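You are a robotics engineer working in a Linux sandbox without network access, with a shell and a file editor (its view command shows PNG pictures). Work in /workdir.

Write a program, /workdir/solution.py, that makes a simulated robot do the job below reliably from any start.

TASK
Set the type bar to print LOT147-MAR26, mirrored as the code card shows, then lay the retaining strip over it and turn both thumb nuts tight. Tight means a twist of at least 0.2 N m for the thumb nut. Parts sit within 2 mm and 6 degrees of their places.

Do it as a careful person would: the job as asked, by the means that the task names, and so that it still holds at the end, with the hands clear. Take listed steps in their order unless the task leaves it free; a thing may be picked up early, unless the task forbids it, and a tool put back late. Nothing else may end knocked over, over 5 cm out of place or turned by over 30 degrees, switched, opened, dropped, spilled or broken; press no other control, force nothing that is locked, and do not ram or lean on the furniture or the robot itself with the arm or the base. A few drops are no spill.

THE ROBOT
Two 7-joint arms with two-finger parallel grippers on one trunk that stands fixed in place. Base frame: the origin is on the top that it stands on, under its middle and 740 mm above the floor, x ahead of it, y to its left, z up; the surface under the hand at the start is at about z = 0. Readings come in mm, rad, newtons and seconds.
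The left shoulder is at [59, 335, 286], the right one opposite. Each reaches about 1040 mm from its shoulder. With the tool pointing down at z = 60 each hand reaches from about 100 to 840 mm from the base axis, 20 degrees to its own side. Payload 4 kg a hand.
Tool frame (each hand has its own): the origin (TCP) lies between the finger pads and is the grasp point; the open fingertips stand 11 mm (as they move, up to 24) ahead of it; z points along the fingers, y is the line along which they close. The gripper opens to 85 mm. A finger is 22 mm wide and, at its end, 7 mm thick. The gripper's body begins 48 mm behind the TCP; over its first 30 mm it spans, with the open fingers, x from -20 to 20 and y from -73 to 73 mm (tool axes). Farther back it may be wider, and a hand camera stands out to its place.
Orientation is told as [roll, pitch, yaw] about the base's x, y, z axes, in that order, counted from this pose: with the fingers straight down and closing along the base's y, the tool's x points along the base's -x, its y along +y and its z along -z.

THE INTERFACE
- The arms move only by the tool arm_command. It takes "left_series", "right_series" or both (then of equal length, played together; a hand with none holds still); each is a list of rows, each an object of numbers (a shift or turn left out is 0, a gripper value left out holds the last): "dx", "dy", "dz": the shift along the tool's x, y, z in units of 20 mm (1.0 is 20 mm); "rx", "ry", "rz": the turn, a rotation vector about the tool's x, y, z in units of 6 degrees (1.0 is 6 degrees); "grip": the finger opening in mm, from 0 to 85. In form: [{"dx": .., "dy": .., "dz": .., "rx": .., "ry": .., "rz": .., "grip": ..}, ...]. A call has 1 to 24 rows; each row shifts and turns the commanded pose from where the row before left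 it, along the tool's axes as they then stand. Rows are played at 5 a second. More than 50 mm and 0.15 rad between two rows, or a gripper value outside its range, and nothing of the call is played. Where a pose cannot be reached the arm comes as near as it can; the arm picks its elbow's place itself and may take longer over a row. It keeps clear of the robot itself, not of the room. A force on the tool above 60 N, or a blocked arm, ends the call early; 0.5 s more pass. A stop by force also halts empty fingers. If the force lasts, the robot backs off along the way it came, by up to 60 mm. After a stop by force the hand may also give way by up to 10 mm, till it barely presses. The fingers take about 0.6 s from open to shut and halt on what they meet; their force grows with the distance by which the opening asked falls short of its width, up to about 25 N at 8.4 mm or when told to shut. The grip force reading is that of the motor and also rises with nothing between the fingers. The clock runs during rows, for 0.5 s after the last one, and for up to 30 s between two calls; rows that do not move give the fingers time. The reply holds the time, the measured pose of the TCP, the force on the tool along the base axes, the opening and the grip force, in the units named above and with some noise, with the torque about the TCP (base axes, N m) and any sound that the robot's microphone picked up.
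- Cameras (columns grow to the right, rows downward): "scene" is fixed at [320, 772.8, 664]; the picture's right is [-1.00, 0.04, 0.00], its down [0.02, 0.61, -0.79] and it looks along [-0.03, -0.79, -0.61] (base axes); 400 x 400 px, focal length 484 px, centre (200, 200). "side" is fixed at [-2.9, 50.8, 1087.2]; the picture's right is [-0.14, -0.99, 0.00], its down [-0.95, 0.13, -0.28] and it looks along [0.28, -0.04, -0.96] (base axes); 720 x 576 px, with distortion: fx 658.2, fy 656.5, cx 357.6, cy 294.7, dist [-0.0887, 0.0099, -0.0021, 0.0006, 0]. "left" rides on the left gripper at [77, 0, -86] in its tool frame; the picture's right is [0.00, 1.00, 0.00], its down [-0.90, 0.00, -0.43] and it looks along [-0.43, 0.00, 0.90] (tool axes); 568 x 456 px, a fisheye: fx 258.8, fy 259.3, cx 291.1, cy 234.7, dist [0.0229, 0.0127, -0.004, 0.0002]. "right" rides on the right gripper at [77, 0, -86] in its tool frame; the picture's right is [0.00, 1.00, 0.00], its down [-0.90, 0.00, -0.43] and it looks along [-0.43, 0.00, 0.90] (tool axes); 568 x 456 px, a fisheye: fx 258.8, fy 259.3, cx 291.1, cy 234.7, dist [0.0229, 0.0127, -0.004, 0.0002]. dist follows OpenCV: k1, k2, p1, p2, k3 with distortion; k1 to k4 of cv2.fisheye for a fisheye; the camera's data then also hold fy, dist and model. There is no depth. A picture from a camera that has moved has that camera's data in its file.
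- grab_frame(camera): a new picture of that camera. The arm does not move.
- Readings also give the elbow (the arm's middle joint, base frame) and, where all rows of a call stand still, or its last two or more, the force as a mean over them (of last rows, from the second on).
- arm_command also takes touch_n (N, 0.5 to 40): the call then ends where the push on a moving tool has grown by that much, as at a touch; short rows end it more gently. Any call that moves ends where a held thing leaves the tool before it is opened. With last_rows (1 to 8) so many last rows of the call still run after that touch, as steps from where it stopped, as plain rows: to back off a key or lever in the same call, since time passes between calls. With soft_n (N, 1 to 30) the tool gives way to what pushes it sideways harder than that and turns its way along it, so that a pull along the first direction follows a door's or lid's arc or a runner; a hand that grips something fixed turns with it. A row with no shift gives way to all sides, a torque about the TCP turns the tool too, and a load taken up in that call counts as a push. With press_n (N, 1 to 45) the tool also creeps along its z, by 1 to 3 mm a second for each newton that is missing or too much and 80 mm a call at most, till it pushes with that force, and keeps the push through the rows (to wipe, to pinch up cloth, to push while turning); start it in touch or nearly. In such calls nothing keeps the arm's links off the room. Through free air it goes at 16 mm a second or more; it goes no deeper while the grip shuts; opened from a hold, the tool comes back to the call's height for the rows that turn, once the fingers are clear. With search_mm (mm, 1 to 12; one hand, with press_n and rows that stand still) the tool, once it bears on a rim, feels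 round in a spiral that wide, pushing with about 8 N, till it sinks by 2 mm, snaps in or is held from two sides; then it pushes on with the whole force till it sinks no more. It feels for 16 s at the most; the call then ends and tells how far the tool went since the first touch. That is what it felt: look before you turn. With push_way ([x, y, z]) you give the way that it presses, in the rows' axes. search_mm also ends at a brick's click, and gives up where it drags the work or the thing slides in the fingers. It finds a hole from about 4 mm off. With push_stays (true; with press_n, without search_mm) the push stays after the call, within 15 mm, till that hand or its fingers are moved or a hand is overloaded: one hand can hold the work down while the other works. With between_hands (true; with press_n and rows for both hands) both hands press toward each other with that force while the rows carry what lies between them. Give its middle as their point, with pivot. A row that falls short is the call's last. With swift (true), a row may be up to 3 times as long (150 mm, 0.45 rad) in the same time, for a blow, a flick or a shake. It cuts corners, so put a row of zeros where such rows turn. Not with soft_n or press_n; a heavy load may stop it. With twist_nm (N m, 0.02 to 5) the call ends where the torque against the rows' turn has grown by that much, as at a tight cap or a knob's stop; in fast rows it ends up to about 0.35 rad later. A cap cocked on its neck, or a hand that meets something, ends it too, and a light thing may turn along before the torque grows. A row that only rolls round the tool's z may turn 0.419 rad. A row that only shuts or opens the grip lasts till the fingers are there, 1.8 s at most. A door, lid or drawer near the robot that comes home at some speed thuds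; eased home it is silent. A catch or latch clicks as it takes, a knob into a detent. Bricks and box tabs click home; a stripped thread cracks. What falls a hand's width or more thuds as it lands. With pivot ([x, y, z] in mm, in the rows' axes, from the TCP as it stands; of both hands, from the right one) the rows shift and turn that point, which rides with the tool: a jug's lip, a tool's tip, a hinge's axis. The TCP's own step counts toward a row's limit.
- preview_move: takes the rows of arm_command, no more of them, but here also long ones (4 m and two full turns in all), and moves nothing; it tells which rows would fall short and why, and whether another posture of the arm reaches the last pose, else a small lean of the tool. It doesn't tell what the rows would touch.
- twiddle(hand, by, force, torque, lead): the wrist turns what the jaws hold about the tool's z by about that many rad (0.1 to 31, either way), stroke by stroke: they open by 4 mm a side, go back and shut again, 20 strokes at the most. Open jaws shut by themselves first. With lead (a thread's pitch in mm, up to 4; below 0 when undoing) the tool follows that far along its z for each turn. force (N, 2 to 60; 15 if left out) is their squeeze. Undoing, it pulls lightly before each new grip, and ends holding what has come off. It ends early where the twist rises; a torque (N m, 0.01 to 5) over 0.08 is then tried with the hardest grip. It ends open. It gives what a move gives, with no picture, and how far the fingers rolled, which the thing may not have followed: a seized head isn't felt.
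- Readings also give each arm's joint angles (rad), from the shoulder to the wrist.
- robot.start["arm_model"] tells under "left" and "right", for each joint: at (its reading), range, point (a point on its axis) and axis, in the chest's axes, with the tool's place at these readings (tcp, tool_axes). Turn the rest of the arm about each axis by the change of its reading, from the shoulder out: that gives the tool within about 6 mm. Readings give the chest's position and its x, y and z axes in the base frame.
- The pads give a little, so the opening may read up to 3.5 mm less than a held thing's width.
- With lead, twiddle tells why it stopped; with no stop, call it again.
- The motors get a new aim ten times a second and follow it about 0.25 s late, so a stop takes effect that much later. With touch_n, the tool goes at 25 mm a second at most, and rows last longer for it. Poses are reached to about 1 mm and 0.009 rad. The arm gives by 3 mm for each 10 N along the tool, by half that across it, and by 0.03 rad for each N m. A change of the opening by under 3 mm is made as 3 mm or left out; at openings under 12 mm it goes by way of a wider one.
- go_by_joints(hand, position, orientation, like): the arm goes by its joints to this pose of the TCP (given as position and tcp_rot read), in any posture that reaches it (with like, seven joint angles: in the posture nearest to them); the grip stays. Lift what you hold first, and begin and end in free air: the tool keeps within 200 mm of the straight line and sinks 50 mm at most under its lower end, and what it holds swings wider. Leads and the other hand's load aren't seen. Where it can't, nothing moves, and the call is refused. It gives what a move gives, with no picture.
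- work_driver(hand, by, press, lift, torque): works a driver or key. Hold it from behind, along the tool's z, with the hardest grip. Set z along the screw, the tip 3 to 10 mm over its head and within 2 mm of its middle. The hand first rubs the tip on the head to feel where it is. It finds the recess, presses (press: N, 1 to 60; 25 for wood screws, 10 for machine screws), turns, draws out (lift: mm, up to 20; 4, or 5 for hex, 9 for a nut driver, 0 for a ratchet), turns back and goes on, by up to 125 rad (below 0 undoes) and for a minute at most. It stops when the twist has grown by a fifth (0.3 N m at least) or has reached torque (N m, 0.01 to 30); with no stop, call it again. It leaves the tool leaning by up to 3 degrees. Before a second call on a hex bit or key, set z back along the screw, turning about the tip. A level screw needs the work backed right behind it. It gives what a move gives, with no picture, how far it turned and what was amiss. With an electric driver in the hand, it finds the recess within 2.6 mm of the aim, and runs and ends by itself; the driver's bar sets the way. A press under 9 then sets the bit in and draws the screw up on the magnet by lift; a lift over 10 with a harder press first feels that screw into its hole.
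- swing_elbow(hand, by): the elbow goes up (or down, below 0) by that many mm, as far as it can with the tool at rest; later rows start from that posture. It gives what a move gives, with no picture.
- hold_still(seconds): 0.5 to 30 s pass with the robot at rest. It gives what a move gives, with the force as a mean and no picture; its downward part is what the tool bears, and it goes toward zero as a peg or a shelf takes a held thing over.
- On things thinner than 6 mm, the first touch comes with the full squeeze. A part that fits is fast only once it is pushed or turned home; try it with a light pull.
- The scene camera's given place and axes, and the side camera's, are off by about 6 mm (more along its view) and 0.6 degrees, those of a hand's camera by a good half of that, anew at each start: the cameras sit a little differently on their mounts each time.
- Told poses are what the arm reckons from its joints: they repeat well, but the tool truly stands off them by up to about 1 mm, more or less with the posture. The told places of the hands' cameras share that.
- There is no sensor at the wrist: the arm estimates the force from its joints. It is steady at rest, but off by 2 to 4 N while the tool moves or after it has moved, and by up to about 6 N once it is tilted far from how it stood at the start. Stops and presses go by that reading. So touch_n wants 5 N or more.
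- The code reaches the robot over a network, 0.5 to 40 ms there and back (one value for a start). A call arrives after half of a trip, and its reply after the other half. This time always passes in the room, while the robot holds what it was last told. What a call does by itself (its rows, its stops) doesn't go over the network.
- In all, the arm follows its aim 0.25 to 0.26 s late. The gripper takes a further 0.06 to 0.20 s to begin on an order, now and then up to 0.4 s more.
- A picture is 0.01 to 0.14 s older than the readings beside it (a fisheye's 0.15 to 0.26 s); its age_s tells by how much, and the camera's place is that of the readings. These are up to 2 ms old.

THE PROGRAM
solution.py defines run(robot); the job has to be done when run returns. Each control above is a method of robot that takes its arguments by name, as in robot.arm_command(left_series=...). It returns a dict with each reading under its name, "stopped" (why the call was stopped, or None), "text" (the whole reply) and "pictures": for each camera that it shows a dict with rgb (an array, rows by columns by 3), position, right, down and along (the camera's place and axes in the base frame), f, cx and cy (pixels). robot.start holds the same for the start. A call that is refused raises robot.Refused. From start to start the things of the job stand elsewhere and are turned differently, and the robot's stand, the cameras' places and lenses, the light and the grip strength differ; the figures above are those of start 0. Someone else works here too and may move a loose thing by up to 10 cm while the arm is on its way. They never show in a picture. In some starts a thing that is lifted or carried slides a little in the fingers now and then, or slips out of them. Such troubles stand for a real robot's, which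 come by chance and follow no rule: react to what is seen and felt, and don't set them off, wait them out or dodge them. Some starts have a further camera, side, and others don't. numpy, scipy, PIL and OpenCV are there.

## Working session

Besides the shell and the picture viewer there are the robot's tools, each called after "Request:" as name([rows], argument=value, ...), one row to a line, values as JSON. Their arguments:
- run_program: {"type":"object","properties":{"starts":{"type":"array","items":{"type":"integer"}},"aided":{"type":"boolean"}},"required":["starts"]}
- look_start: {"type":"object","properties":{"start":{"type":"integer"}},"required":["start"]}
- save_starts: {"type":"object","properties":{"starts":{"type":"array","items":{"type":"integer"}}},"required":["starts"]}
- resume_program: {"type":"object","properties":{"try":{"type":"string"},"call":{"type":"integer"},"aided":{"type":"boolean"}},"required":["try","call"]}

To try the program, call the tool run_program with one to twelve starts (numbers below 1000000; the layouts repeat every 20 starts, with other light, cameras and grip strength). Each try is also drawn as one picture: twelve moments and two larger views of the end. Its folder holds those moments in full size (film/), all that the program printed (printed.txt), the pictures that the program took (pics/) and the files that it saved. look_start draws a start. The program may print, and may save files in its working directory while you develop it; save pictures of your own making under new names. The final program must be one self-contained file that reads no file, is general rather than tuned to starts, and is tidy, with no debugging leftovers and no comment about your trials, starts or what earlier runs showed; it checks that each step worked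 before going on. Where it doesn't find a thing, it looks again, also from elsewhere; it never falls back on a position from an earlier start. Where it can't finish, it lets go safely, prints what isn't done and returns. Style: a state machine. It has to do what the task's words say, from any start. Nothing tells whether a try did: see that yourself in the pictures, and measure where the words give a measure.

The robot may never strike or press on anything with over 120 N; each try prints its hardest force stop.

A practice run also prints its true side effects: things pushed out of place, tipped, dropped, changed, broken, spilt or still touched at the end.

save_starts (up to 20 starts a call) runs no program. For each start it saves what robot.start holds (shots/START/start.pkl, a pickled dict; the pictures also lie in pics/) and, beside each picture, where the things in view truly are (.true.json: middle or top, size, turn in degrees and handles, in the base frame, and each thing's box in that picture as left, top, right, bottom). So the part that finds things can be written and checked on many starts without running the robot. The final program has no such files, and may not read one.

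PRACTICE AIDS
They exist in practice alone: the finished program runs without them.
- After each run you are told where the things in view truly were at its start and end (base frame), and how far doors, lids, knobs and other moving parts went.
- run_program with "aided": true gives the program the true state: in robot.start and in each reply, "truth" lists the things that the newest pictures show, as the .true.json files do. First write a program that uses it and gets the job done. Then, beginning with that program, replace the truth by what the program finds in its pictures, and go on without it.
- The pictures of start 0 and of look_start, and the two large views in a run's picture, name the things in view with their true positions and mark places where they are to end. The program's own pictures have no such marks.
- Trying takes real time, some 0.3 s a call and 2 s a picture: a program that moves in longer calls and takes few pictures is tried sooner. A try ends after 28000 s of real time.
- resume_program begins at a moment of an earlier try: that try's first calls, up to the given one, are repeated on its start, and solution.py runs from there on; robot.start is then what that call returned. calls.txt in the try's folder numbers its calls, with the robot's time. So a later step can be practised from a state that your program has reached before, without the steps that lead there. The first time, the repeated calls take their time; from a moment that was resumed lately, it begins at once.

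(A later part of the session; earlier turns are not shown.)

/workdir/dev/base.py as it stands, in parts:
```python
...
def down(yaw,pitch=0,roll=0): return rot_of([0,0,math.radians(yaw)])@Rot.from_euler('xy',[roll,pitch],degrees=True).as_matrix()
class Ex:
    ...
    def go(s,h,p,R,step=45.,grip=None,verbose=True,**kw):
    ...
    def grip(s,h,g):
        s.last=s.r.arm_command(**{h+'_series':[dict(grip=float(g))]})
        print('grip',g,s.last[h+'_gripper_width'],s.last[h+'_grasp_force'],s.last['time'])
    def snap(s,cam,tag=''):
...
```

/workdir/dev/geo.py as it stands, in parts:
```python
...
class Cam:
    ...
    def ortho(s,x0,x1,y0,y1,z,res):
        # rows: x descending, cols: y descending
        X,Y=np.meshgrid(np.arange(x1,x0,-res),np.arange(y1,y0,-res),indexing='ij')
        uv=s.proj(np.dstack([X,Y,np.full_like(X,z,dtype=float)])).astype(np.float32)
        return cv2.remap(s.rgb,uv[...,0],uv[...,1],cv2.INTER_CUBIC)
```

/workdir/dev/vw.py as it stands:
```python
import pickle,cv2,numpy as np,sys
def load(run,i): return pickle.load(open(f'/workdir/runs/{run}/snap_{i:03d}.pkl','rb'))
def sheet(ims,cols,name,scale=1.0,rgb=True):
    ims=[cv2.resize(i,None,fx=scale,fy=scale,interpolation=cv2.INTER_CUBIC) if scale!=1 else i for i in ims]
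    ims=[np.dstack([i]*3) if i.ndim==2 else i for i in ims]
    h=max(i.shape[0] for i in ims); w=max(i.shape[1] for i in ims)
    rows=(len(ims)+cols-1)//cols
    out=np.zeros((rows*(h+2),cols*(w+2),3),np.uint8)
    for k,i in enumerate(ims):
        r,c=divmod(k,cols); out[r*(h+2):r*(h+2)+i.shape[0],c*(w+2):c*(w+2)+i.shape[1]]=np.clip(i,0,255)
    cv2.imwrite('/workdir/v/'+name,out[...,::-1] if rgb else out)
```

```bash
cd /workdir/dev; python3 - <<'E'
from vw import *; from geo import *
R='003_start0'
d=np.array([-1,-0.5,4.5,0,0,0])
ims=[Cam(load(R,i),d).ortho(180,360,-420,-180,37,0.5) for i in range(4,9)]
for im in ims:
    for x,y in [(297,-284),(239,-285),(240,-373),(296,-240),(238,-241)]:
        cv2.drawMarker(im,(int((-180-y)*2),int((360-x)*2)),(255,0,0),cv2.MARKER_CROSS,20,1)
sheet(ims,3,'a.png',1.3)
for i in range(4,21):
    p=load(R,i); print(i,p['age_s'],p['position'],p['tcp'])
E
```

```text
4 0.223 [ 223.3 -299.   206.7] [ 299.6 -299.4  120.7]
5 0.216 [ 271.7 -223.   206.6] [ 270.1 -299.3  119.9]
6 0.233 [ 297.8 -207.3  150.9] [ 297.1 -284.4   64.8]
7 0.206 [ 347.4 -300.4  206.3] [ 269.6 -300.   119.9]
8 0.222 [ 269.9 -376.9  207.5] [ 270.  -300.4  120.8]
9 0.233 [ 229.8 -155.6  206.2] [229.7 -79.8 119.3]
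10 0.231 [231.3 -26.5 207. ] [229.7  50.7 121. ]
11 0.224 [307.3 -81.3 206.8] [230.4 -80.6 120.1]
12 0.217 [230.7  -2.7 205.6] [230.  -80.  119.2]
13 0.231 [230.9  -2.8 156.3] [229.9 -80.3  70. ]
14 0.223 [230.8 157.9 155.4] [230.5  80.3  69.4]
15 0.206 [182.7  -0.5 236.7] [259.2  -0.3 150.7]
16 0.237 [183.5 -80.5 156.9] [259.3 -80.8  70. ]
17 0.213 [184.2  80.7 155.8] [260.4  79.9  69.6]
18 0.227 [244.3  23.6 126.9] [319.8  23.7  40.4]
19 0.224 [323.9 -79.2 157.7] [400.  -79.6  71. ]
20 0.222 [343.2  -0.5 226.4] [419.2  -1.3 140. ]
```

View /workdir/v/a.png

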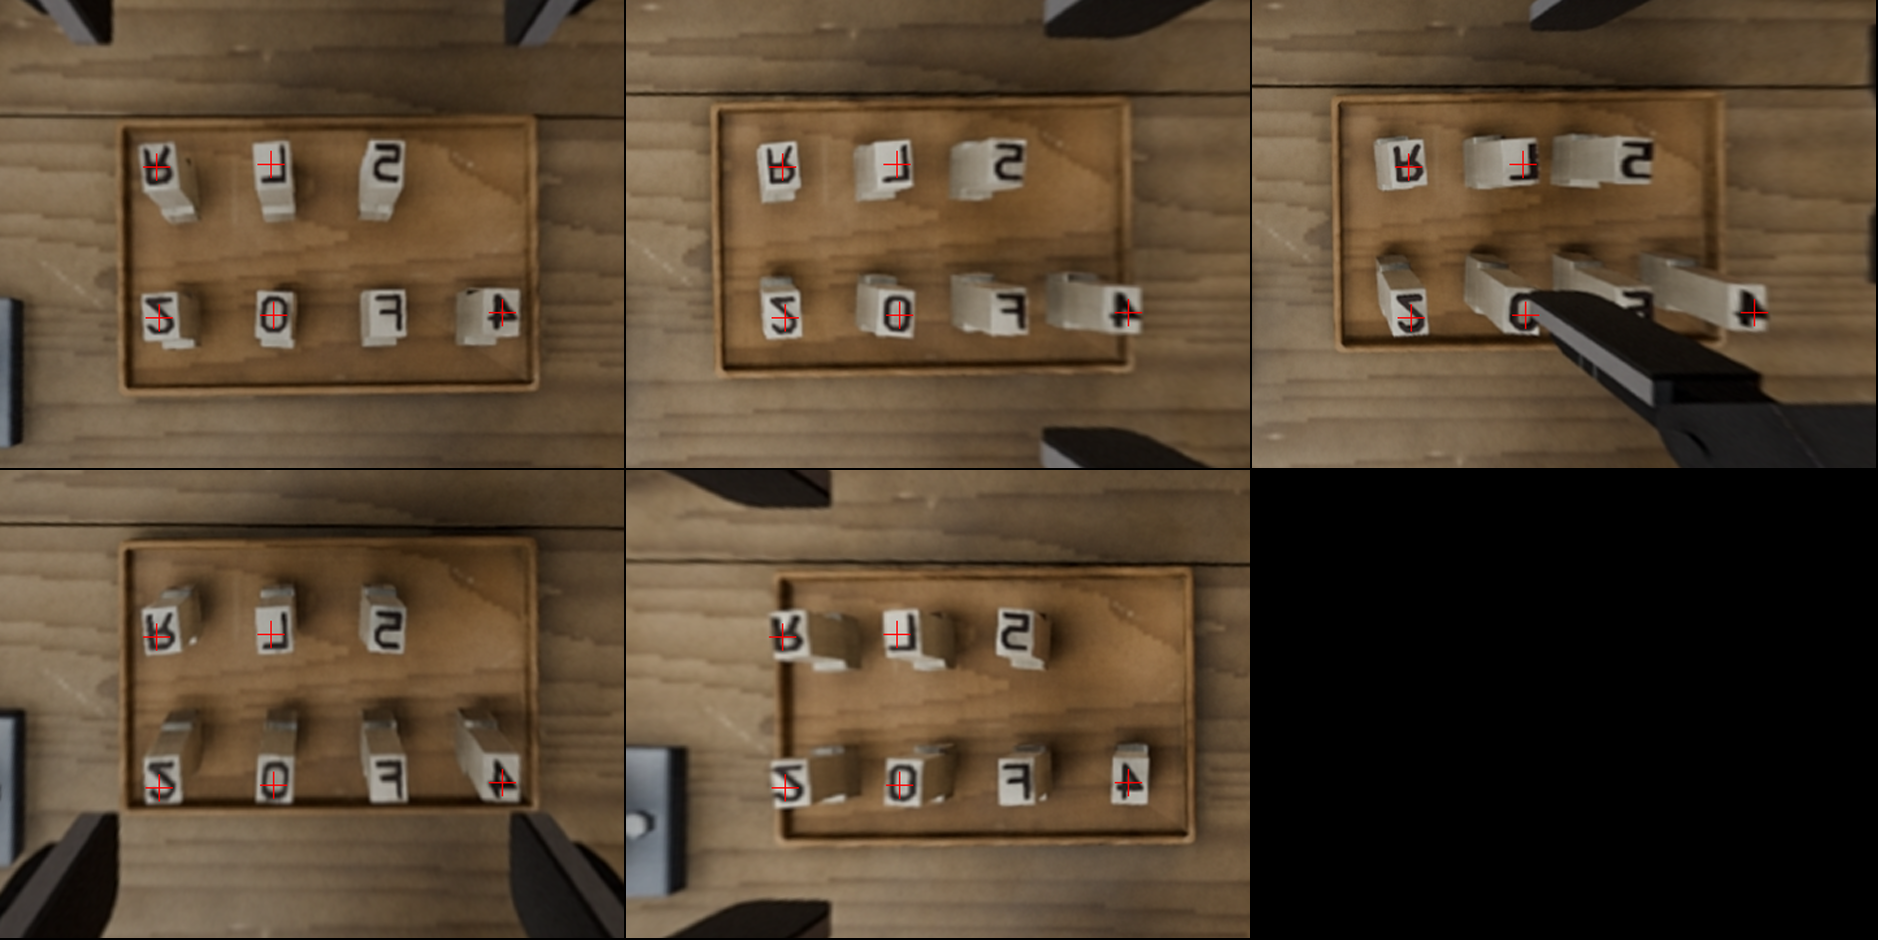

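```bash
cd /workdir/dev; python3 - <<'E'
from vw import *; from geo import *
R='003_start0'
d=np.array([-1,-0.5,4.5,0,0,0])
# height of the bar's top: best agreement of views
def g(i,z): 
    o=cv2.cvtColor(Cam(load(R,i),d).ortho(200,260,-110,110,z,0.5),cv2.COLOR_RGB2GRAY).astype(np.float32)
    return o
for z in range(24,44,2):
    print(z,[np.round(cv2.phaseCorrelate(g(a,z),g(b,z))[0],1)*0.5 for a,b in [(15,11),(16,17),(9,12)]])
ims=[Cam(load(R,i),d).ortho(180,280,-180,180,32,0.2) for i in (15,16,17)]
ims.append(Cam(load(R,20),d).ortho(345,445,-180,180,20,0.2))
sheet(ims,1,'a.png',1)
E
```

```text
24 [array([-2.8,  0.1]), array([ 0.15, -0.2 ]), array([ 0.05, -0.45])]
26 [array([-0.7 ,  1.75]), array([0.05, 0.  ]), array([31.35, -0.5 ])]
28 [array([-0.2 ,  0.25]), array([-0.15, -0.15]), array([ 0.15, -0.25])]
30 [array([-0.1, -0. ]), array([0.05, 0.4 ]), array([-0.1, -0.6])]
32 [array([ 0.05, -0.35]), array([-0.7 ,  0.05]), array([ 0.45, -0.8 ])]
34 [array([-0.3, -0.3]), array([0.1 , 0.25]), array([-0. , -0.3])]
36 [array([-0.45, -0.45]), array([-0.05,  0.5 ]), array([35.6, -0.1])]
38 [array([-0.35, -1.6 ]), array([0.45, 3.85]), array([36.95, -0.35])]
40 [array([-0.65, -7.15]), array([-5.7,  0.3]), array([37.95,  0.35])]
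42 [array([ 0.1 , -0.55]), array([-9.35,  0.5 ]), array([40.7, -0.6])]
```

View /workdir/v/a.png

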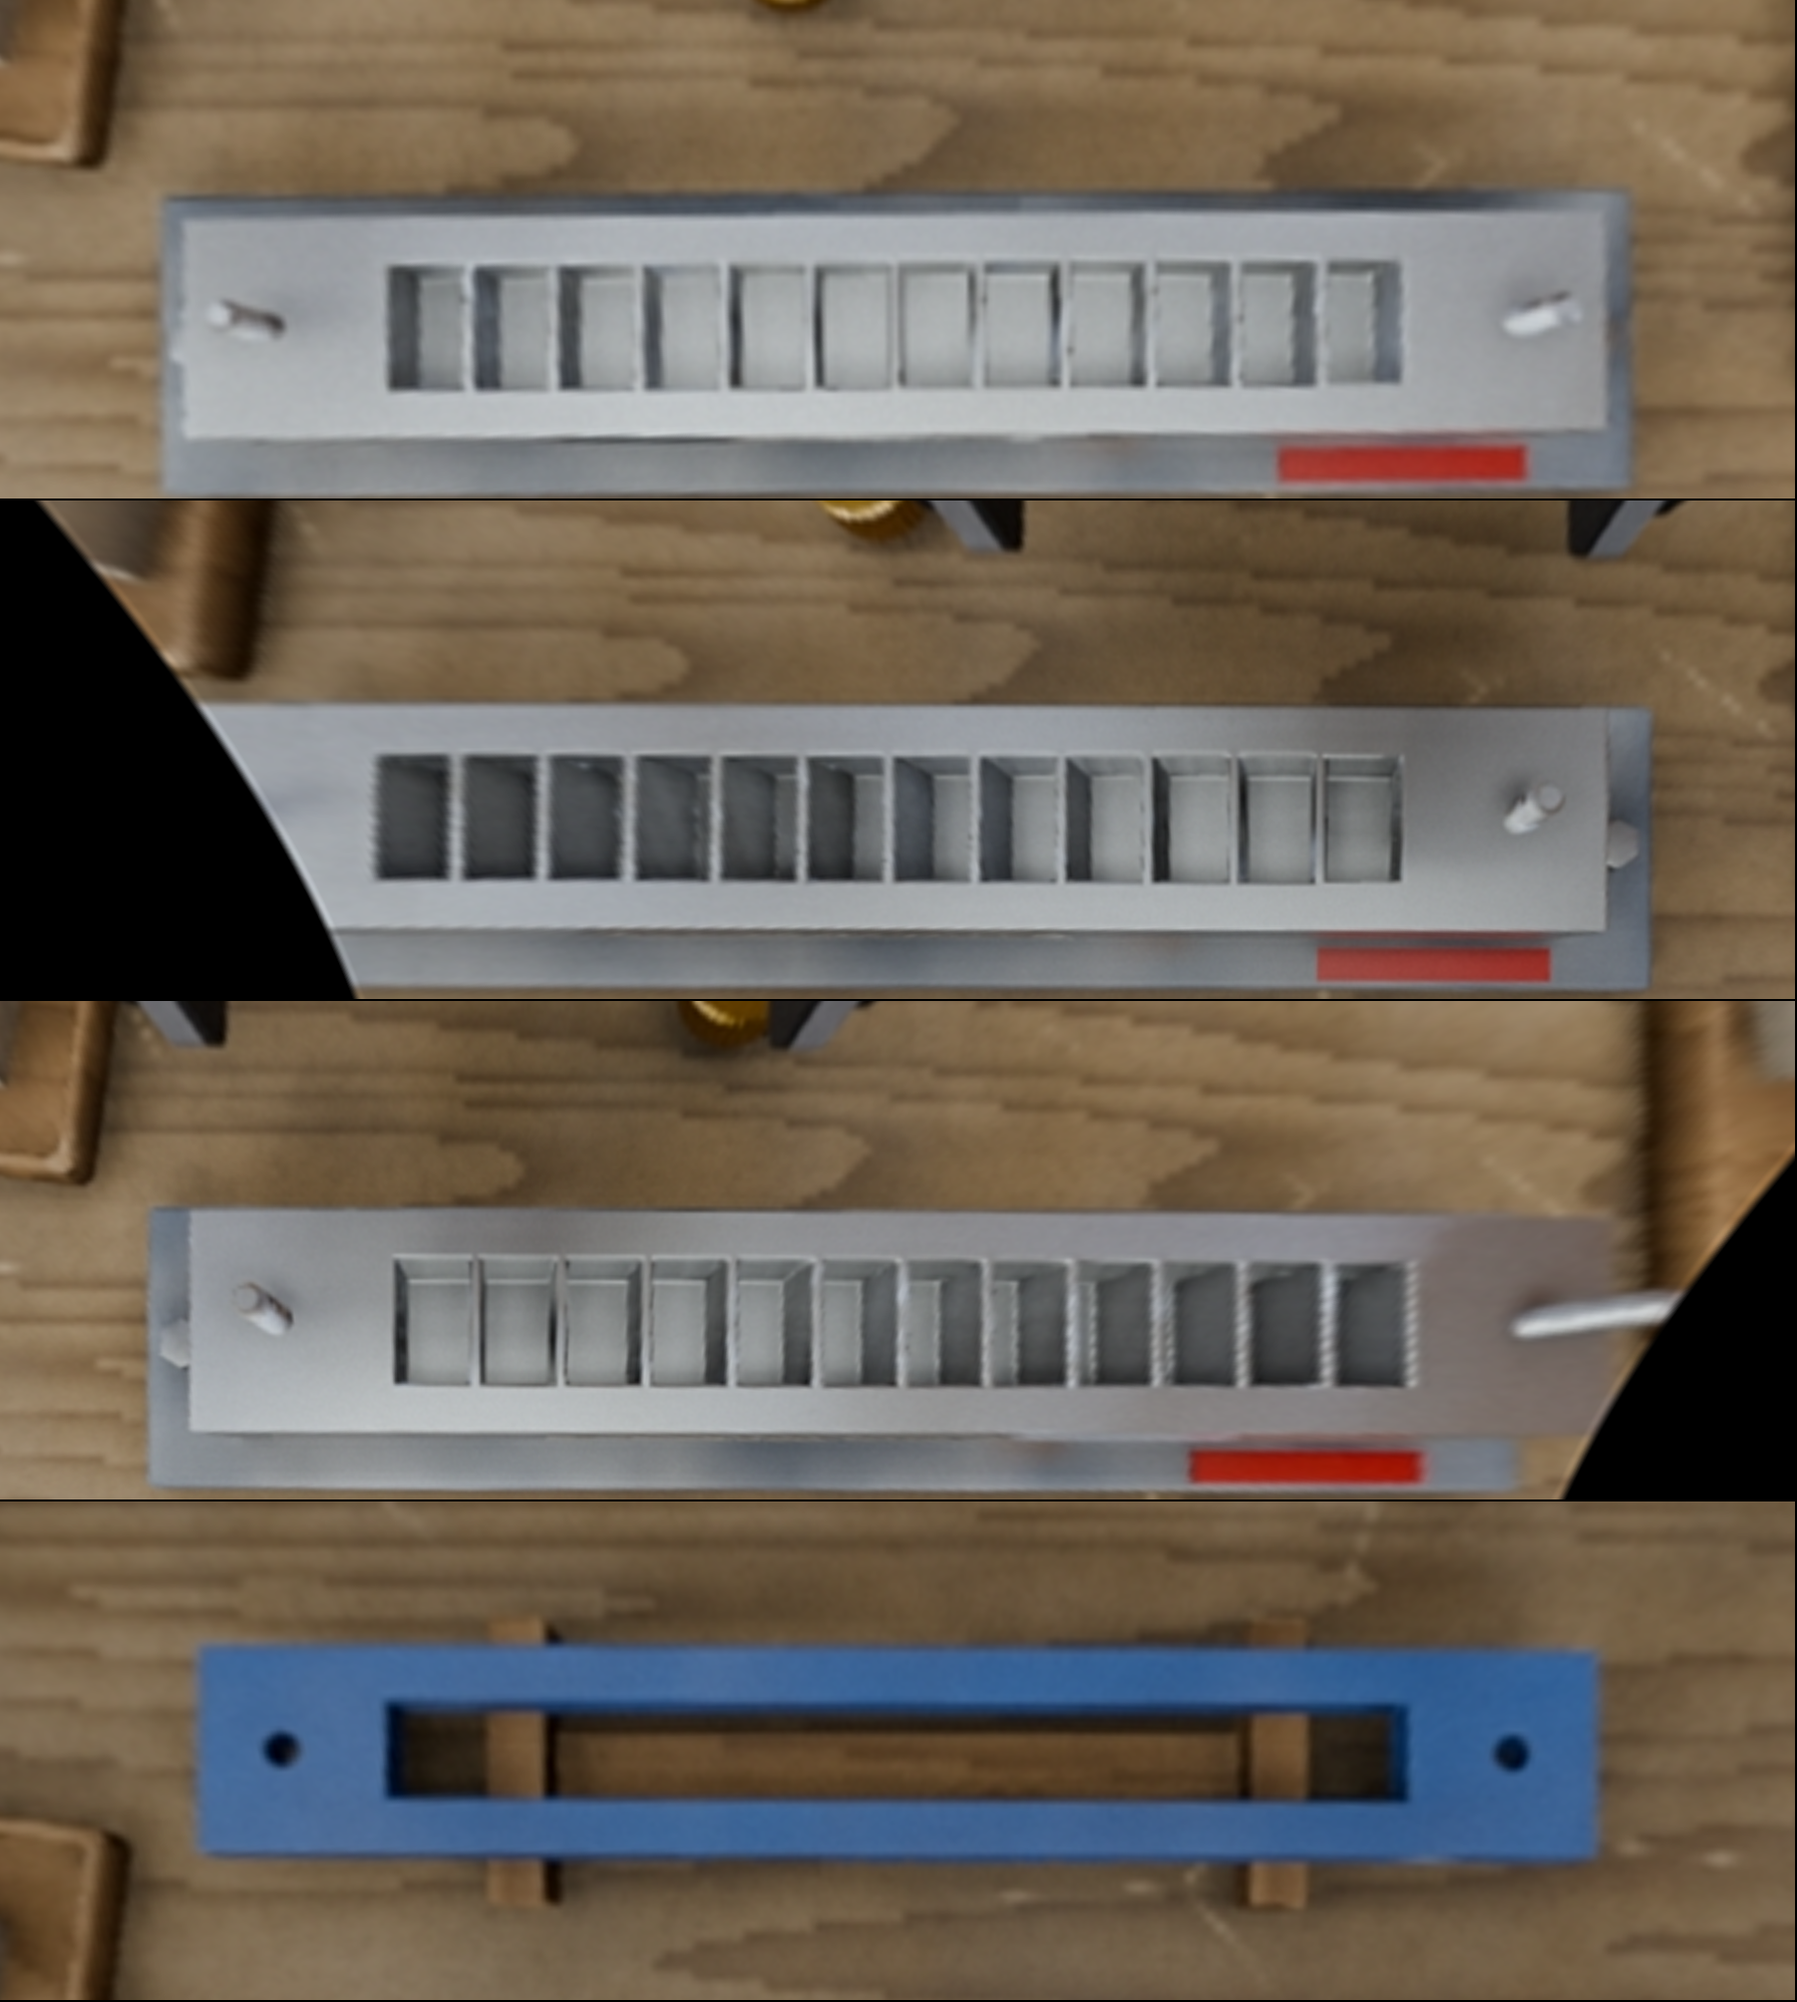

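```bash
cd /workdir; cat > dev/ex2.py <<'E'
def run(robot):
    e=Ex(robot); h='right'
    def cmd(rows,tag,**kw):
        e.last=robot.arm_command(**{h+'_series':rows},**kw)
        print(tag,e.last[h+'_position'],e.last[h+'_tcp_rot'],'F',e.last[h+'_ft_force'],'w',e.last[h+'_gripper_width'],'t',e.last['time'],e.last['stopped'])
    def hold(s=0.5):
        e.last=robot.hold_still(seconds=s); print('hold',e.last[h+'_position'],e.last[h+'_tcp_rot'],'F',e.last[h+'_ft_force'],'t',e.last['time'])
    e.go('left',[330,400,280],down(30))
    e.go(h,[215,-60,110],down(-90))
    hold();hold();hold(2)
    for i in range(3): cmd([dict(dx=0)],'zero')
    for i in range(6): cmd([dict(dx=0.015)],'x+.3')
    for i in range(6): cmd([dict(dx=-0.015)],'x-.3')
    for i in range(6): cmd([dict(dy=0.015)],'y+.3')
    for i in range(6): cmd([dict(dy=-0.015)],'y-.3')
    for i in range(5): cmd([dict(dz=0.25)],'z5')
    for i in range(2): cmd([dict(dz=-0.625)],'z-12.5')
    for i in range(2):
        cmd([dict(dz=0.25)]*5,'z25'); hold(); cmd([dict(dz=-1.25)],'z-25'); hold()
    for i in range(4): cmd([dict(rz=0.03)],'rz.18')
    for i in range(4): cmd([dict(rz=-0.03)],'rz-.18')
    for yaw,pts in [(-90,[(215,-100,70),(215,-100,110),(215,-20,70),(215,60,70),(215,60,150),(245,20,100)]),(-180,[(140,-60,110)][:0]+[(200,-60,110)]),(-270,[(215,-60,70),(215,20,70),(215,100,70),(215,-60,150),(185,0,100)]),(-135,[(200,-50,100)]),(-45,[(250,-50,100)]),(0,[(292,0,150),(260,-60,70),(260,60,70),(292,0,100),(330,-120,60)])]:
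        for p in pts:
            e.go(h,p,down(yaw)); hold(); e.snap(h,'bar')
    for g in (85,60,42,26,18,10,0):
        e.go(h,[320,-120,45],down(0),grip=g); e.grip(h,g); hold()
        e.snap(h,'g%d'%g)
        cmd([dict(dz=0.1)]*20,'touch %d'%g,touch_n=6); hold()
        print(e.last['text'] if g==85 else '')
    e.go(h,[320,-120,100],down(0))
    print(robot.preview_move(right_series=[dict(dx=6,dy=-7)])['text'])
    print(robot.preview_move(right_series=[dict(dx=6,dy=-7)]).keys())
    print(robot.preview_move(right_series=[dict(dx=1,dy=-1)])['text'])
E
cat dev/base.py dev/ex2.py > solution.py
```

```text
(no output)
```

Request:
run_program(starts=[0])

```text
start 0: the program ran to its end; ended at 153 s after 158 calls; force stops 0; side effects: none; picture: runs/004_start0/film.png
truly, at the start (base frame, mm): letter l slug middle [297.0, -284.0, 21.0], turned -86.0 degrees; letter o slug middle [239.0, -285.0, 21.0], turned -93.0 degrees; letter t slug middle [299.0, 251.0, 21.0], turned 84.0 degrees; figure one slug middle [351.0, 200.0, 21.0], turned -96.0 degrees; figure four slug middle [240.0, -373.0, 21.0], turned -91.0 degrees; figure seven slug middle [305.0, 295.0, 21.0], turned -101.0 degrees; dash slug middle [368.0, 331.0, 21.0], turned -92.0 degrees; letter m slug middle [356.0, 244.0, 21.0], turned -101.0 degrees; letter a slug middle [310.0, 339.0, 21.0], turned -94.0 degrees; letter r slug middle [296.0, -240.0, 21.0], turned 96.0 degrees; figure two slug middle [238.0, -241.0, 21.0], turned 94.0 degrees; figure six slug middle [362.0, 288.0, 21.0], turned -94.0 degrees; retaining strip middle [395.0, 0.0, 16.0], turned -90.0 degrees; thumb nut middle [304.0, 24.0, 6.0], turned 51.0 degrees; thumb nut middle [473.0, -123.0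, 6.0], turned -83.0 degrees; code card middle [605.0, 205.0, 133.0], turned -80.0 degrees
truly, at the end (base frame, mm): letter l slug middle [297.0, -284.0, 21.0], turned -86.0 degrees; letter o slug middle [239.0, -285.0, 21.0], turned -93.0 degrees; letter t slug middle [299.0, 251.0, 21.0], turned 84.0 degrees; figure one slug middle [351.0, 200.0, 21.0], turned -96.0 degrees; figure four slug middle [240.0, -373.0, 21.0], turned -91.0 degrees; figure seven slug middle [305.0, 295.0, 21.0], turned -101.0 degrees; dash slug middle [368.0, 331.0, 21.0], turned -92.0 degrees; letter m slug middle [356.0, 244.0, 21.0], turned -101.0 degrees; letter a slug middle [310.0, 339.0, 21.0], turned -94.0 degrees; letter r slug middle [296.0, -240.0, 21.0], turned 96.0 degrees; figure two slug middle [238.0, -241.0, 21.0], turned 94.0 degrees; figure six slug middle [362.0, 288.0, 21.0], turned -94.0 degrees; retaining strip middle [395.0, 0.0, 16.0], turned -90.0 degrees; thumb nut middle [304.0, 24.0, 6.0], turned 51.0 degrees; thumb nut middle [473.0, -123.0, 6.0], turned -83.0 degrees; strip rest middle [395.0, 0.0, 6.0], turned -90.0 degrees
s line, as far along as the tool got
hold [320.5, -120.4, 23.9] [-0.004, 0.0, 0.003] F [-0.8, -0.2, -0.5] t 130.5

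right go [ 320. -120.   45.] err [-0.2  0.  -0.4] [-0.23  0.   -0.29] q [0.302, 0.614, -0.513, 2.203, 0.665, 0.482, 1.794] F [-2.4, 0.1, 0.4] w 18.4 t 131.7 None [] rt 1.0
grip 18 18.4 0.0 132.5
hold [319.7, -120.0, 44.6] [-0.004, 0.0, -0.005] F [-2.5, 0.1, 0.4] t 133.5
snap 23 right g18 rt 2.3 None
touch 18 [319.4, -119.8, 24.2] [0.003, 0.0, -0.007] F [-1.3, 0.2, 1.9] w 18.4 t 136.5 stopped in row 12 (right hand): the force on the tool changed by as much as was asked; the commanded pose now lies on the row's line, as far along as the tool got
hold [319.6, -119.9, 24.2] [0.003, 0.0, -0.007] F [-1.2, 0.1, 1.2] t 137.6

right go [ 320. -120.   45.] err [0.1 0.  0.5] [-0.29  0.11  0.11] q [0.295, 0.616, -0.525, 2.199, 0.668, 0.492, 1.799] F [0.0, -0.7, -0.5] w 10.4 t 138.8 None [] rt 1.0
grip 10 10.4 0.1 139.5
hold [320.0, -120.1, 45.4] [-0.005, 0.002, 0.002] F [-0.1, -0.7, -0.4] t 140.6
snap 24 right g10 rt 1.9 None
touch 10 [319.6, -120.0, 24.4] [-0.005, 0.002, 0.003] F [-0.6, 1.1, -0.1] w 10.4 t 143.6 stopped in row 12 (right hand): the force on the tool changed by as much as was asked; the commanded pose now lies on the row's line, as far along as the tool got
hold [320.8, -119.7, 24.6] [-0.005, 0.002, 0.002] F [0.4, 2.1, 0.0] t 144.6

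right go [ 320. -120.   45.] err [-0.6 -0.4  0. ] [0.17 0.   0.11] q [0.284, 0.616, -0.529, 2.206, 0.677, 0.48, 1.794] F [0.7, 0.5, -1.2] w 0.0 t 145.9 None [] rt 1.8
grip 0 0.0 18.2 146.6
hold [319.4, -120.5, 44.9] [0.003, 0.002, 0.002] F [0.6, 0.4, -1.2] t 147.6
snap 25 right g0 rt 1.8 None
touch 0 [319.3, -120.4, 23.7] [0.003, 0.002, 0.004] F [-0.8, 1.5, 0.8] w 0.0 t 150.8 stopped in row 13 (right hand): the force on the tool changed by as much as was asked; the commanded pose now lies on the row's line, as far along as the tool got
hold [319.5, -120.5, 23.7] [0.003, 0.002, 0.002] F [-0.8, 1.3, 0.4] t 151.8

right go [ 320. -120.  100.] err [-0.6  0.1 -0.2] [ 0.17 -0.11  0.11] q [0.152, 0.504, -0.702, 2.155, 0.534, 0.653, 1.918] F [0.4, 1.1, -1.5] w 0.0 t 152.7 None [] rt 1.3
right hand would fall short: row 1 (row 1: joint 4 at its end (1 is at the shoulder); short by 49.0 mm and 0.0 rad; no clear posture reaches the last pose from here; it does with the tool turned by [-0.262, 0.0, 0.0] rad about the base axes)
dict_keys(['stopped', 'text', 'right hand would fall short', 'pictures'])
every row is in reach
```

```bash
cd /workdir; cut -c1-230 runs/004*/printed.txt | grep -v '^snap' | sed 's/None//; s/\[\] rt.*//'
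```

```text
left go [330. 400. 280.] err [-0.3  0.2 -0.2] [0.1  0.06 0.02] q [-0.656, -0.023, -0.386, 1.972, -0.007, 1.189, 2.892] F [-1.6, -0.3, 1.3] w 85.1 t 2.0  
right go [215. -60. 110.] err [-0.3  0.2  1. ] [-0.11  0.06 -0.18] q [0.874, 0.349, -0.215, 2.215, 0.131, 0.59, 0.382] F [-1.5, 0.1, 0.5] w 85.1 t 5.1  
hold [214.8, -59.9, 111.1] [-0.001, 0.0, -1.574] F [-1.5, 0.1, 0.4] t 6.1
hold [214.8, -59.9, 111.0] [-0.001, 0.0, -1.574] F [-1.5, 0.0, 0.6] t 7.1
hold [214.8, -59.9, 111.1] [-0.001, 0.0, -1.574] F [-1.6, 0.0, 0.4] t 9.6
zero [214.8, -59.9, 111.1] [-0.001, 0.0, -1.574] F [-1.4, 0.1, 0.4] w 85.1 t 10.4 
zero [214.8, -59.9, 111.1] [-0.001, 0.0, -1.574] F [-1.4, 0.0, 0.4] w 85.1 t 11.1 
zero [214.8, -59.9, 111.1] [-0.001, 0.0, -1.574] F [-1.6, 0.1, 0.4] w 85.1 t 11.8 
x+.3 [214.8, -59.9, 111.1] [-0.001, 0.0, -1.574] F [-1.5, 0.0, 0.5] w 85.1 t 12.6 
x+.3 [214.8, -59.9, 111.1] [-0.001, 0.0, -1.574] F [-1.5, 0.0, 0.6] w 85.1 t 13.3 
x+.3 [214.8, -58.8, 111.1] [-0.002, 0.0, -1.573] F [-1.3, 0.0, 0.5] w 85.1 t 14.1 
x+.3 [214.8, -58.9, 111.0] [-0.002, 0.0, -1.574] F [-1.3, 0.0, 0.5] w 85.1 t 14.8 
x+.3 [214.8, -58.9, 111.0] [-0.002, 0.0, -1.574] F [-1.4, 0.0, 0.3] w 85.1 t 15.5 
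x+.3 [215.0, -57.9, 111.0] [-0.002, 0.0, -1.573] F [-1.3, 0.2, 0.1] w 85.1 t 16.3 
x-.3 [214.6, -59.0, 110.8] [-0.002, 0.0, -1.575] F [-1.2, 0.0, -0.1] w 85.1 t 17.0 
x-.3 [214.6, -58.8, 110.9] [-0.002, 0.0, -1.575] F [-1.1, 0.1, -0.2] w 85.1 t 17.7 
x-.3 [214.6, -58.8, 110.9] [-0.002, 0.0, -1.575] F [-1.2, 0.0, -0.3] w 85.1 t 18.5 
x-.3 [214.6, -59.9, 110.8] [-0.002, 0.0, -1.575] F [-0.4, 0.0, -0.8] w 85.1 t 19.2 
x-.3 [214.7, -59.7, 111.0] [-0.002, 0.0, -1.575] F [-0.5, 0.1, -0.7] w 85.1 t 19.9 
x-.3 [214.6, -59.8, 110.9] [-0.002, 0.0, -1.575] F [-0.5, 0.1, -0.6] w 85.1 t 20.7 
y+.3 [214.7, -59.8, 110.9] [-0.002, 0.0, -1.575] F [-0.6, 0.2, -0.9] w 85.1 t 21.4 
y+.3 [215.9, -59.7, 110.9] [-0.002, 0.0, -1.575] F [-0.8, 0.6, -1.5] w 85.1 t 22.2 
y+.3 [215.7, -59.7, 110.7] [-0.002, 0.0, -1.575] F [-0.9, 0.5, -1.5] w 85.1 t 22.9 
y+.3 [215.7, -59.7, 110.8] [-0.002, 0.0, -1.575] F [-0.9, 0.3, -1.4] w 85.1 t 23.6 
y+.3 [215.8, -59.7, 110.8] [-0.002, 0.0, -1.575] F [-0.7, 0.4, -1.5] w 85.1 t 24.4 
y+.3 [216.7, -59.9, 110.7] [-0.002, 0.0, -1.575] F [-0.9, 0.6, -1.7] w 85.1 t 25.1 
y-.3 [216.6, -59.9, 110.6] [-0.002, 0.0, -1.575] F [-0.8, 0.7, -1.8] w 85.1 t 25.9 
y-.3 [215.5, -59.7, 110.4] [-0.002, 0.0, -1.572] F [-0.4, 0.0, -1.7] w 85.1 t 26.6 
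y-.3 [215.7, -59.7, 110.5] [-0.002, 0.0, -1.574] F [-0.4, 0.0, -1.9] w 85.1 t 27.3 
y-.3 [215.6, -59.7, 110.4] [-0.002, 0.0, -1.574] F [-0.4, -0.1, -1.7] w 85.1 t 28.1 
y-.3 [214.6, -59.7, 110.5] [-0.002, -0.001, -1.573] F [-0.1, 0.0, -1.0] w 85.1 t 28.8 
y-.3 [214.8, -59.7, 110.6] [-0.002, 0.0, -1.574] F [-0.1, 0.0, -1.1] w 85.1 t 29.6 
z5 [214.6, -59.9, 106.4] [-0.002, 0.0, -1.573] F [0.1, 0.6, -1.1] w 85.1 t 30.3 
z5 [214.6, -59.9, 100.5] [-0.002, -0.002, -1.574] F [0.0, 0.5, 0.3] w 85.1 t 31.0 
z5 [214.6, -59.5, 96.1] [-0.002, 0.0, -1.574] F [0.7, -0.6, 0.0] w 85.1 t 31.8 
z5 [214.8, -60.7, 90.4] [-0.003, -0.002, -1.574] F [-0.5, 1.4, -0.4] w 85.1 t 32.5 
z5 [215.0, -59.7, 85.8] [-0.002, -0.002, -1.574] F [-0.7, -0.3, -0.3] w 85.1 t 33.2 
z-12.5 [214.4, -59.5, 98.3] [-0.002, 0.0, -1.573] F [0.0, 1.3, -0.8] w 85.1 t 34.0 
z-12.5 [215.3, -59.7, 111.2] [-0.002, 0.0, -1.574] F [-0.9, 0.0, -1.2] w 85.1 t 34.7 
z25 [214.3, -60.2, 85.5] [-0.002, -0.002, -1.572] F [-0.1, 0.8, -1.7] w 85.1 t 36.2 
hold [214.4, -60.0, 85.9] [-0.002, 0.0, -1.574] F [0.1, 0.8, -1.7] t 37.3
z-25 [214.8, -59.5, 111.7] [0.0, 0.002, -1.574] F [-0.5, 1.4, -0.7] w 85.1 t 38.0 
hold [214.6, -59.6, 111.2] [-0.002, 0.0, -1.574] F [-0.1, 1.1, -0.9] t 39.0
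z25 [214.2, -60.2, 85.6] [-0.002, -0.002, -1.573] F [-0.4, -0.3, -1.8] w 85.1 t 40.6 
hold [214.3, -60.1, 85.9] [-0.002, 0.0, -1.574] F [-0.5, -0.1, -1.7] t 41.6
z-25 [214.2, -60.5, 111.5] [0.0, 0.0, -1.574] F [-1.5, -0.3, -1.1] w 85.1 t 42.4 
hold [214.1, -60.5, 111.0] [-0.002, 0.0, -1.574] F [-1.2, -0.2, -1.2] t 43.4
rz.18 [214.1, -60.4, 111.0] [-0.002, 0.0, -1.574] F [-1.2, -0.4, -1.1] w 85.1 t 44.1 
rz.18 [214.1, -60.4, 111.0] [-0.002, 0.0, -1.574] F [-1.2, -0.3, -1.1] w 85.1 t 44.9 
rz.18 [215.4, -60.4, 111.0] [-0.002, 0.0, -1.583] F [-1.2, -0.5, -1.3] w 85.1 t 45.6 
rz.18 [215.3, -60.4, 110.9] [-0.002, 0.0, -1.583] F [-1.2, -0.6, -1.2] w 85.1 t 46.3 
rz-.18 [215.3, -60.4, 111.0] [-0.002, 0.0, -1.583] F [-1.2, -0.5, -1.3] w 85.1 t 47.1 
rz-.18 [215.3, -60.4, 111.0] [-0.002, 0.0, -1.583] F [-1.1, -0.4, -1.4] w 85.1 t 47.8 
rz-.18 [215.3, -60.4, 111.0] [-0.002, 0.0, -1.573] F [-1.8, 0.1, -0.9] w 85.1 t 48.5 
rz-.18 [215.3, -60.4, 110.9] [-0.002, 0.0, -1.574] F [-1.6, 0.1, -0.8] w 85.1 t 49.3 
right go [ 215. -100.   70.] err [-0.2  0.8 -0.1] [ 0.11  0.11 -0.18] q [0.826, 0.414, -0.187, 2.367, 0.199, 0.375, 0.386] F [0.3, 1.6, -1.3] w 85.1 t 50.2  
hold [214.5, -99.4, 69.8] [-0.002, 0.0, -1.574] F [0.2, 2.1, -2.1] t 51.3
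right go [ 215. -100.  110.] err [ 0.  -0.5  0.5] [ 0.12 -0.17  0.39] q [0.764, 0.293, -0.253, 2.321, 0.145, 0.538, 0.445] F [-0.4, -0.8, -1.9] w 85.1 t 52.0  
hold [215.1, -100.5, 110.3] [0.002, 0.0, -1.565] F [-0.5, -0.2, -2.0] t 53.1
right go [215. -20.  70.] err [ 0.1  0.9 -0.2] [-0.23 -0.    0.39] q [0.953, 0.508, -0.202, 2.15, 0.208, 0.504, 0.264] F [-1.3, 0.0, -0.2] w 85.1 t 54.3  
hold [215.0, -19.3, 69.7] [0.0, -0.002, -1.572] F [-1.2, 0.2, -0.1] t 55.3
right go [215.  60.  70.] err [-0.6 -0.4  0. ] [-0.29  0.   -0.13] q [1.068, 0.607, -0.175, 1.913, 0.169, 0.639, 0.22] F [0.1, 1.7, -1.0] w 85.1 t 56.3  
hold [214.8, 60.0, 70.5] [0.0, 0.002, -1.572] F [-0.4, 1.3, -1.2] t 57.3
right go [215.  60. 150.] err [ 0.3 -1.3  0.7] [ 0.29 -0.   -0.18] q [1.028, 0.456, -0.222, 1.838, 0.127, 0.857, 0.258] F [-1.0, 0.7, -0.5] w 85.1 t 58.3  
hold [215.2, 58.9, 150.2] [0.0, 0.002, -1.572] F [-0.6, 0.8, -0.1] t 59.3
right go [245.  20. 100.] err [ 0.1 -0.1 -0.5] [-0.11  0.11  0.39] q [0.93, 0.511, -0.206, 1.967, 0.157, 0.679, 0.344] F [-0.8, -0.2, -1.1] w 85.1 t 60.3  
hold [244.9, 20.0, 99.5] [0.0, -0.002, -1.564] F [-0.7, 0.0, -0.7] t 61.3
right go [200. -60. 110.] err [-0.1  0.1  0.1] [ 0.29  0.23 -0.49] q [1.25, 0.325, 0.208, 2.255, -0.131, 0.571, -0.953] F [-1.1, 0.3, -2.3] w 85.1 t 64.3  
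hold [200.0, -59.8, 109.9] [-0.004, -0.003, 3.136] F [-1.2, 0.5, -2.1] t 65.3
right go [215. -60.  70.] err [0.5 0.2 1. ] [-0.23 -0.    0.18] q [1.497, 0.489, 0.597, 2.283, -0.559, 0.515, -2.026] F [-0.9, 0.8, -1.2] w 85.1 t 68.3  
hold [215.5, -59.6, 71.2] [-0.002, 0.002, 1.578] F [-0.9, 0.9, -1.2] t 69.3
right go [215.  20.  70.] err [ 0.  -0.1 -0.7] [-0.29 -0.11 -0.1 ] q [1.587, 0.6, 0.607, 2.058, -0.555, 0.651, -2.178] F [-0.2, -0.3, -1.5] w 85.1 t 70.5  
hold [215.0, 19.8, 69.3] [-0.002, 0.002, 1.569] F [-0.1, -0.4, -1.6] t 71.5
right go [215. 100.  70.] err [-0.2  0.7 -0.1] [-0.4  -0.11 -0.1 ] q [1.625, 0.717, 0.614, 1.801, -0.546, 0.805, -2.307] F [-0.6, 1.1, 0.3] w 85.1 t 72.5  
hold [214.9, 99.9, 70.4] [-0.002, 0.002, 1.569] F [0.0, 0.7, 0.5] t 73.5
right go [215. -60. 150.] err [ 0.3 -0.3 -0.6] [ 0.52 -0.   -0.1 ] q [1.676, 0.29, 0.784, 2.196, -0.305, 0.757, -2.262] F [-0.7, 0.4, 0.5] w 85.1 t 74.9  
hold [215.2, -60.3, 149.1] [0.0, -0.002, 1.569] F [-0.7, 0.5, 0.1] t 75.9
right go [185.   0. 100.] err [0.  0.3 0. ] [-0.17 -0.11 -0.1 ] q [1.7, 0.485, 0.661, 2.126, -0.469, 0.679, -2.293] F [-1.2, 1.1, -0.7] w 85.1 t 76.9  
hold [185.3, 0.4, 100.2] [0.0, -0.002, 1.569] F [-0.8, 1.0, -0.9] t 77.9
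right go [200. -50. 100.] err [0.1 0.2 0.9] [0.16 0.16 0.3 ] q [1.11, 0.363, 0.014, 2.234, -0.016, 0.543, -0.293] F [-0.1, 1.6, 0.4] w 85.1 t 81.9  
hold [200.2, -49.8, 100.7] [-0.004, 0.0, -2.357] F [0.1, 1.6, 0.4] t 83.0
right go [250. -50. 100.] err [-0.1 -0.2  0.1] [-0.36 -0.04  0.48] q [0.646, 0.45, -0.431, 2.14, 0.326, 0.618, 1.056] F [-1.8, 0.0, -0.7] w 85.1 t 85.9  
hold [249.7, -50.4, 100.0] [-0.003, -0.005, -0.78] F [-1.9, 0.2, -0.7] t 87.0
right go [292.   0. 150.] err [ 0.5  0.3 -0.5] [0. 0. 0.] q [0.485, 0.513, -0.665, 1.871, 0.4, 0.894, 1.799] F [-1.7, 0.7, -1.1] w 85.1 t 88.7  
hold [292.3, 0.3, 149.5] [0.0, 0.0, -0.002] F [-1.7, 0.6, -1.0] t 89.8
right go [260. -60.  70.] err [-0.8 -0.2  0.4] [ 0.    0.   -0.11] q [0.524, 0.55, -0.552, 2.18, 0.552, 0.55, 1.651] F [-2.3, -0.5, -1.2] w 85.1 t 91.0  
hold [259.2, -60.3, 70.4] [0.0, 0.0, -0.002] F [-2.3, -0.3, -1.0] t 92.0
right go [260.  60.  70.] err [ 0.2 -0.3 -0.2] [-0.    0.11  0.29] q [0.723, 0.707, -0.557, 1.841, 0.529, 0.747, 1.576] F [-0.5, 0.8, -0.6] w 85.1 t 93.9  
hold [260.2, 59.8, 69.8] [0.0, 0.002, 0.005] F [-0.3, 0.9, -0.5] t 95.0
right go [292.   0. 100.] err [-0.1  0.7  0.2] [-0.11  0.   -0.23] q [0.545, 0.595, -0.593, 1.932, 0.475, 0.759, 1.726] F [-1.5, 0.5, -0.8] w 85.1 t 96.7  
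hold [291.9, 0.7, 100.2] [-0.002, 0.0, -0.004] F [-1.6, 0.4, -1.0] t 97.7
right go [ 330. -120.   60.] err [ 0.4 -0.3 -0.9] [0.29 0.   0.  ] q [0.253, 0.588, -0.545, 2.171, 0.595, 0.527, 1.894] F [-0.4, 0.6, 0.4] w 85.1 t 99.0  
hold [330.5, -119.7, 59.6] [0.004, 0.002, 0.0] F [-0.2, 0.8, -0.1] t 100.0
right go [ 320. -120.   45.] err [ 0.2  0.3 -0.1] [0.23 0.   0.  ] q [0.309, 0.607, -0.496, 2.204, 0.637, 0.468, 1.831] F [-1.0, 0.4, -0.9] w 85.1 t 100.8  
grip 85 85.1 0.0 101.6
hold [320.2, -119.9, 45.1] [0.004, 0.002, 0.0] F [-1.0, 0.4, -1.1] t 102.6
touch 85 [319.9, -120.1, 10.7] [0.002, 0.0, 0.0] F [-0.6, 0.6, 0.8] w 85.1 t 107.0 stopped in row 19 (right hand): the force on the tool changed by as much as was asked; the commanded pose now lies on the row's line, as far along 
hold [319.9, -120.1, 10.7] [0.002, 0.0, 0.0] F [-0.5, 0.5, 0.5] t 108.1
time: 108.1
left_position: [329.8, 400.1, 279.8]
left_tcp_rot: [0.004, 0.0, 0.522]
left_ft_force: [-1.7, -0.4, 1.2]
left_mean force: [-1.75, -0.36, 1.2]
left_ft_torque: [-0.15, -0.43, -0.08]
left_gripper_width: 85.1
left_grasp_force: 0.0
left_joint angles: [-0.653, -0.023, -0.386, 1.972, -0.005, 1.19, 2.89]
left_elbow: [46.7, 328.0, 706.0]
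right_position: [319.9, -120.1, 10.7]
right_tcp_rot: [0.002, 0.0, 0.0]
right_ft_force: [-0.5, 0.5, 0.5]
right_mean force: [-0.56, 0.58, 0.61]
right_ft_torque: [-0.11, -0.25, 0.21]
right_gripper_width: 85.1
right_grasp_force: 0.0
right_joint angles: [0.396, 0.682, -0.379, 2.225, 0.731, 0.354, 1.745]
right_elbow: [306.0, -234.1, 614.1]
chest position: [-0.1, 0.1, 285.8]
chest axes: [[1.0, 0.0, 0.0], [0.0, 1.0, 0.0], [0.0, 0.0, 1.0]]
right go [ 320. -120.   45.] err [0.  0.2 0.1] [-0.29 -0.17 -0.  ] q [0.318, 0.609, -0.496, 2.203, 0.651, 0.478, 1.812] F [-1.3, 1.9, -1.7] w 60.5 t 109.3  
grip 60 60.5 0.1 110.1
hold [319.9, -119.8, 45.0] [-0.005, -0.003, 0.0] F [-1.2, 2.1, -1.5] t 111.1
touch 60 [319.8, -119.8, 18.9] [-0.005, -0.002, 0.0] F [-0.3, -0.2, 1.3] w 60.5 t 114.8 stopped in row 16 (right hand): the force on the tool changed by as much as was asked; the commanded pose now lies on the row's line, as far a
hold [319.8, -119.7, 18.9] [-0.005, -0.002, 0.002] F [-0.7, -0.5, 1.3] t 115.9

right go [ 320. -120.   45.] err [-0.1  0.1  0. ] [ 0.29 -0.11  0.11] q [0.298, 0.611, -0.51, 2.208, 0.658, 0.468, 1.813] F [-0.4, 0.4, -1.2] w 42.5 t 117.1  
grip 42 42.5 0.1 117.8
hold [319.8, -119.9, 44.9] [0.005, 0.0, 0.002] F [-0.4, 0.3, -1.2] t 118.9
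touch 42 [319.6, -119.5, 22.3] [0.003, 0.0, 0.002] F [-0.7, 2.3, 1.3] w 42.5 t 122.2 stopped in row 14 (right hand): the force on the tool changed by as much as was asked; the commanded pose now lies on the row's line, as far alon
hold [319.8, -119.7, 22.3] [0.005, 0.0, 0.002] F [-0.6, 2.2, 0.9] t 123.3

right go [ 320. -120.   45.] err [-0.1 -0.4  0.2] [-0.23 -0.    0.06] q [0.304, 0.613, -0.511, 2.203, 0.661, 0.482, 1.805] F [-1.3, 0.5, -0.9] w 26.5 t 124.5  
grip 26 26.5 0.0 125.3
hold [319.8, -120.4, 45.1] [-0.004, 0.0, 0.001] F [-1.4, 0.5, -1.1] t 126.3
touch 26 [320.3, -120.5, 23.9] [-0.004, 0.0, 0.001] F [-0.9, -0.2, -0.2] w 26.5 t 129.5 stopped in row 13 (right hand): the force on the tool changed by as much as was asked; the commanded pose now lies on the row's line, as far a
hold [320.5, -120.4, 23.9] [-0.004, 0.0, 0.003] F [-0.8, -0.2, -0.5] t 130.5

right go [ 320. -120.   45.] err [-0.2  0.  -0.4] [-0.23  0.   -0.29] q [0.302, 0.614, -0.513, 2.203, 0.665, 0.482, 1.794] F [-2.4, 0.1, 0.4] w 18.4 t 131.7  
grip 18 18.4 0.0 132.5
hold [319.7, -120.0, 44.6] [-0.004, 0.0, -0.005] F [-2.5, 0.1, 0.4] t 133.5
touch 18 [319.4, -119.8, 24.2] [0.003, 0.0, -0.007] F [-1.3, 0.2, 1.9] w 18.4 t 136.5 stopped in row 12 (right hand): the force on the tool changed by as much as was asked; the commanded pose now lies on the row's line, as far alo
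hold [319.6, -119.9, 24.2] [0.003, 0.0, -0.007] F [-1.2, 0.1, 1.2] t 137.6

right go [ 320. -120.   45.] err [0.1 0.  0.5] [-0.29  0.11  0.11] q [0.295, 0.616, -0.525, 2.199, 0.668, 0.492, 1.799] F [0.0, -0.7, -0.5] w 10.4 t 138.8  
grip 10 10.4 0.1 139.5
hold [320.0, -120.1, 45.4] [-0.005, 0.002, 0.002] F [-0.1, -0.7, -0.4] t 140.6
touch 10 [319.6, -120.0, 24.4] [-0.005, 0.002, 0.003] F [-0.6, 1.1, -0.1] w 10.4 t 143.6 stopped in row 12 (right hand): the force on the tool changed by as much as was asked; the commanded pose now lies on the row's line, as far 
hold [320.8, -119.7, 24.6] [-0.005, 0.002, 0.002] F [0.4, 2.1, 0.0] t 144.6

right go [ 320. -120.   45.] err [-0.6 -0.4  0. ] [0.17 0.   0.11] q [0.284, 0.616, -0.529, 2.206, 0.677, 0.48, 1.794] F [0.7, 0.5, -1.2] w 0.0 t 145.9  
grip 0 0.0 18.2 146.6
hold [319.4, -120.5, 44.9] [0.003, 0.002, 0.002] F [0.6, 0.4, -1.2] t 147.6
touch 0 [319.3, -120.4, 23.7] [0.003, 0.002, 0.004] F [-0.8, 1.5, 0.8] w 0.0 t 150.8 stopped in row 13 (right hand): the force on the tool changed by as much as was asked; the commanded pose now lies on the row's line, as far alon
hold [319.5, -120.5, 23.7] [0.003, 0.002, 0.002] F [-0.8, 1.3, 0.4] t 151.8

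right go [ 320. -120.  100.] err [-0.6  0.1 -0.2] [ 0.17 -0.11  0.11] q [0.152, 0.504, -0.702, 2.155, 0.534, 0.653, 1.918] F [0.4, 1.1, -1.5] w 0.0 t 152.7  
right hand would fall short: row 1 (row 1: joint 4 at its end (1 is at the shoulder); short by 49.0 mm and 0.0 rad; no clear posture reaches the last pose from here; it does with the tool turned by [-0.262, 0.0, 0.0] rad about the
dict_keys(['stopped', 'text', 'right hand would fall short', 'pictures'])
every row is in reach
```

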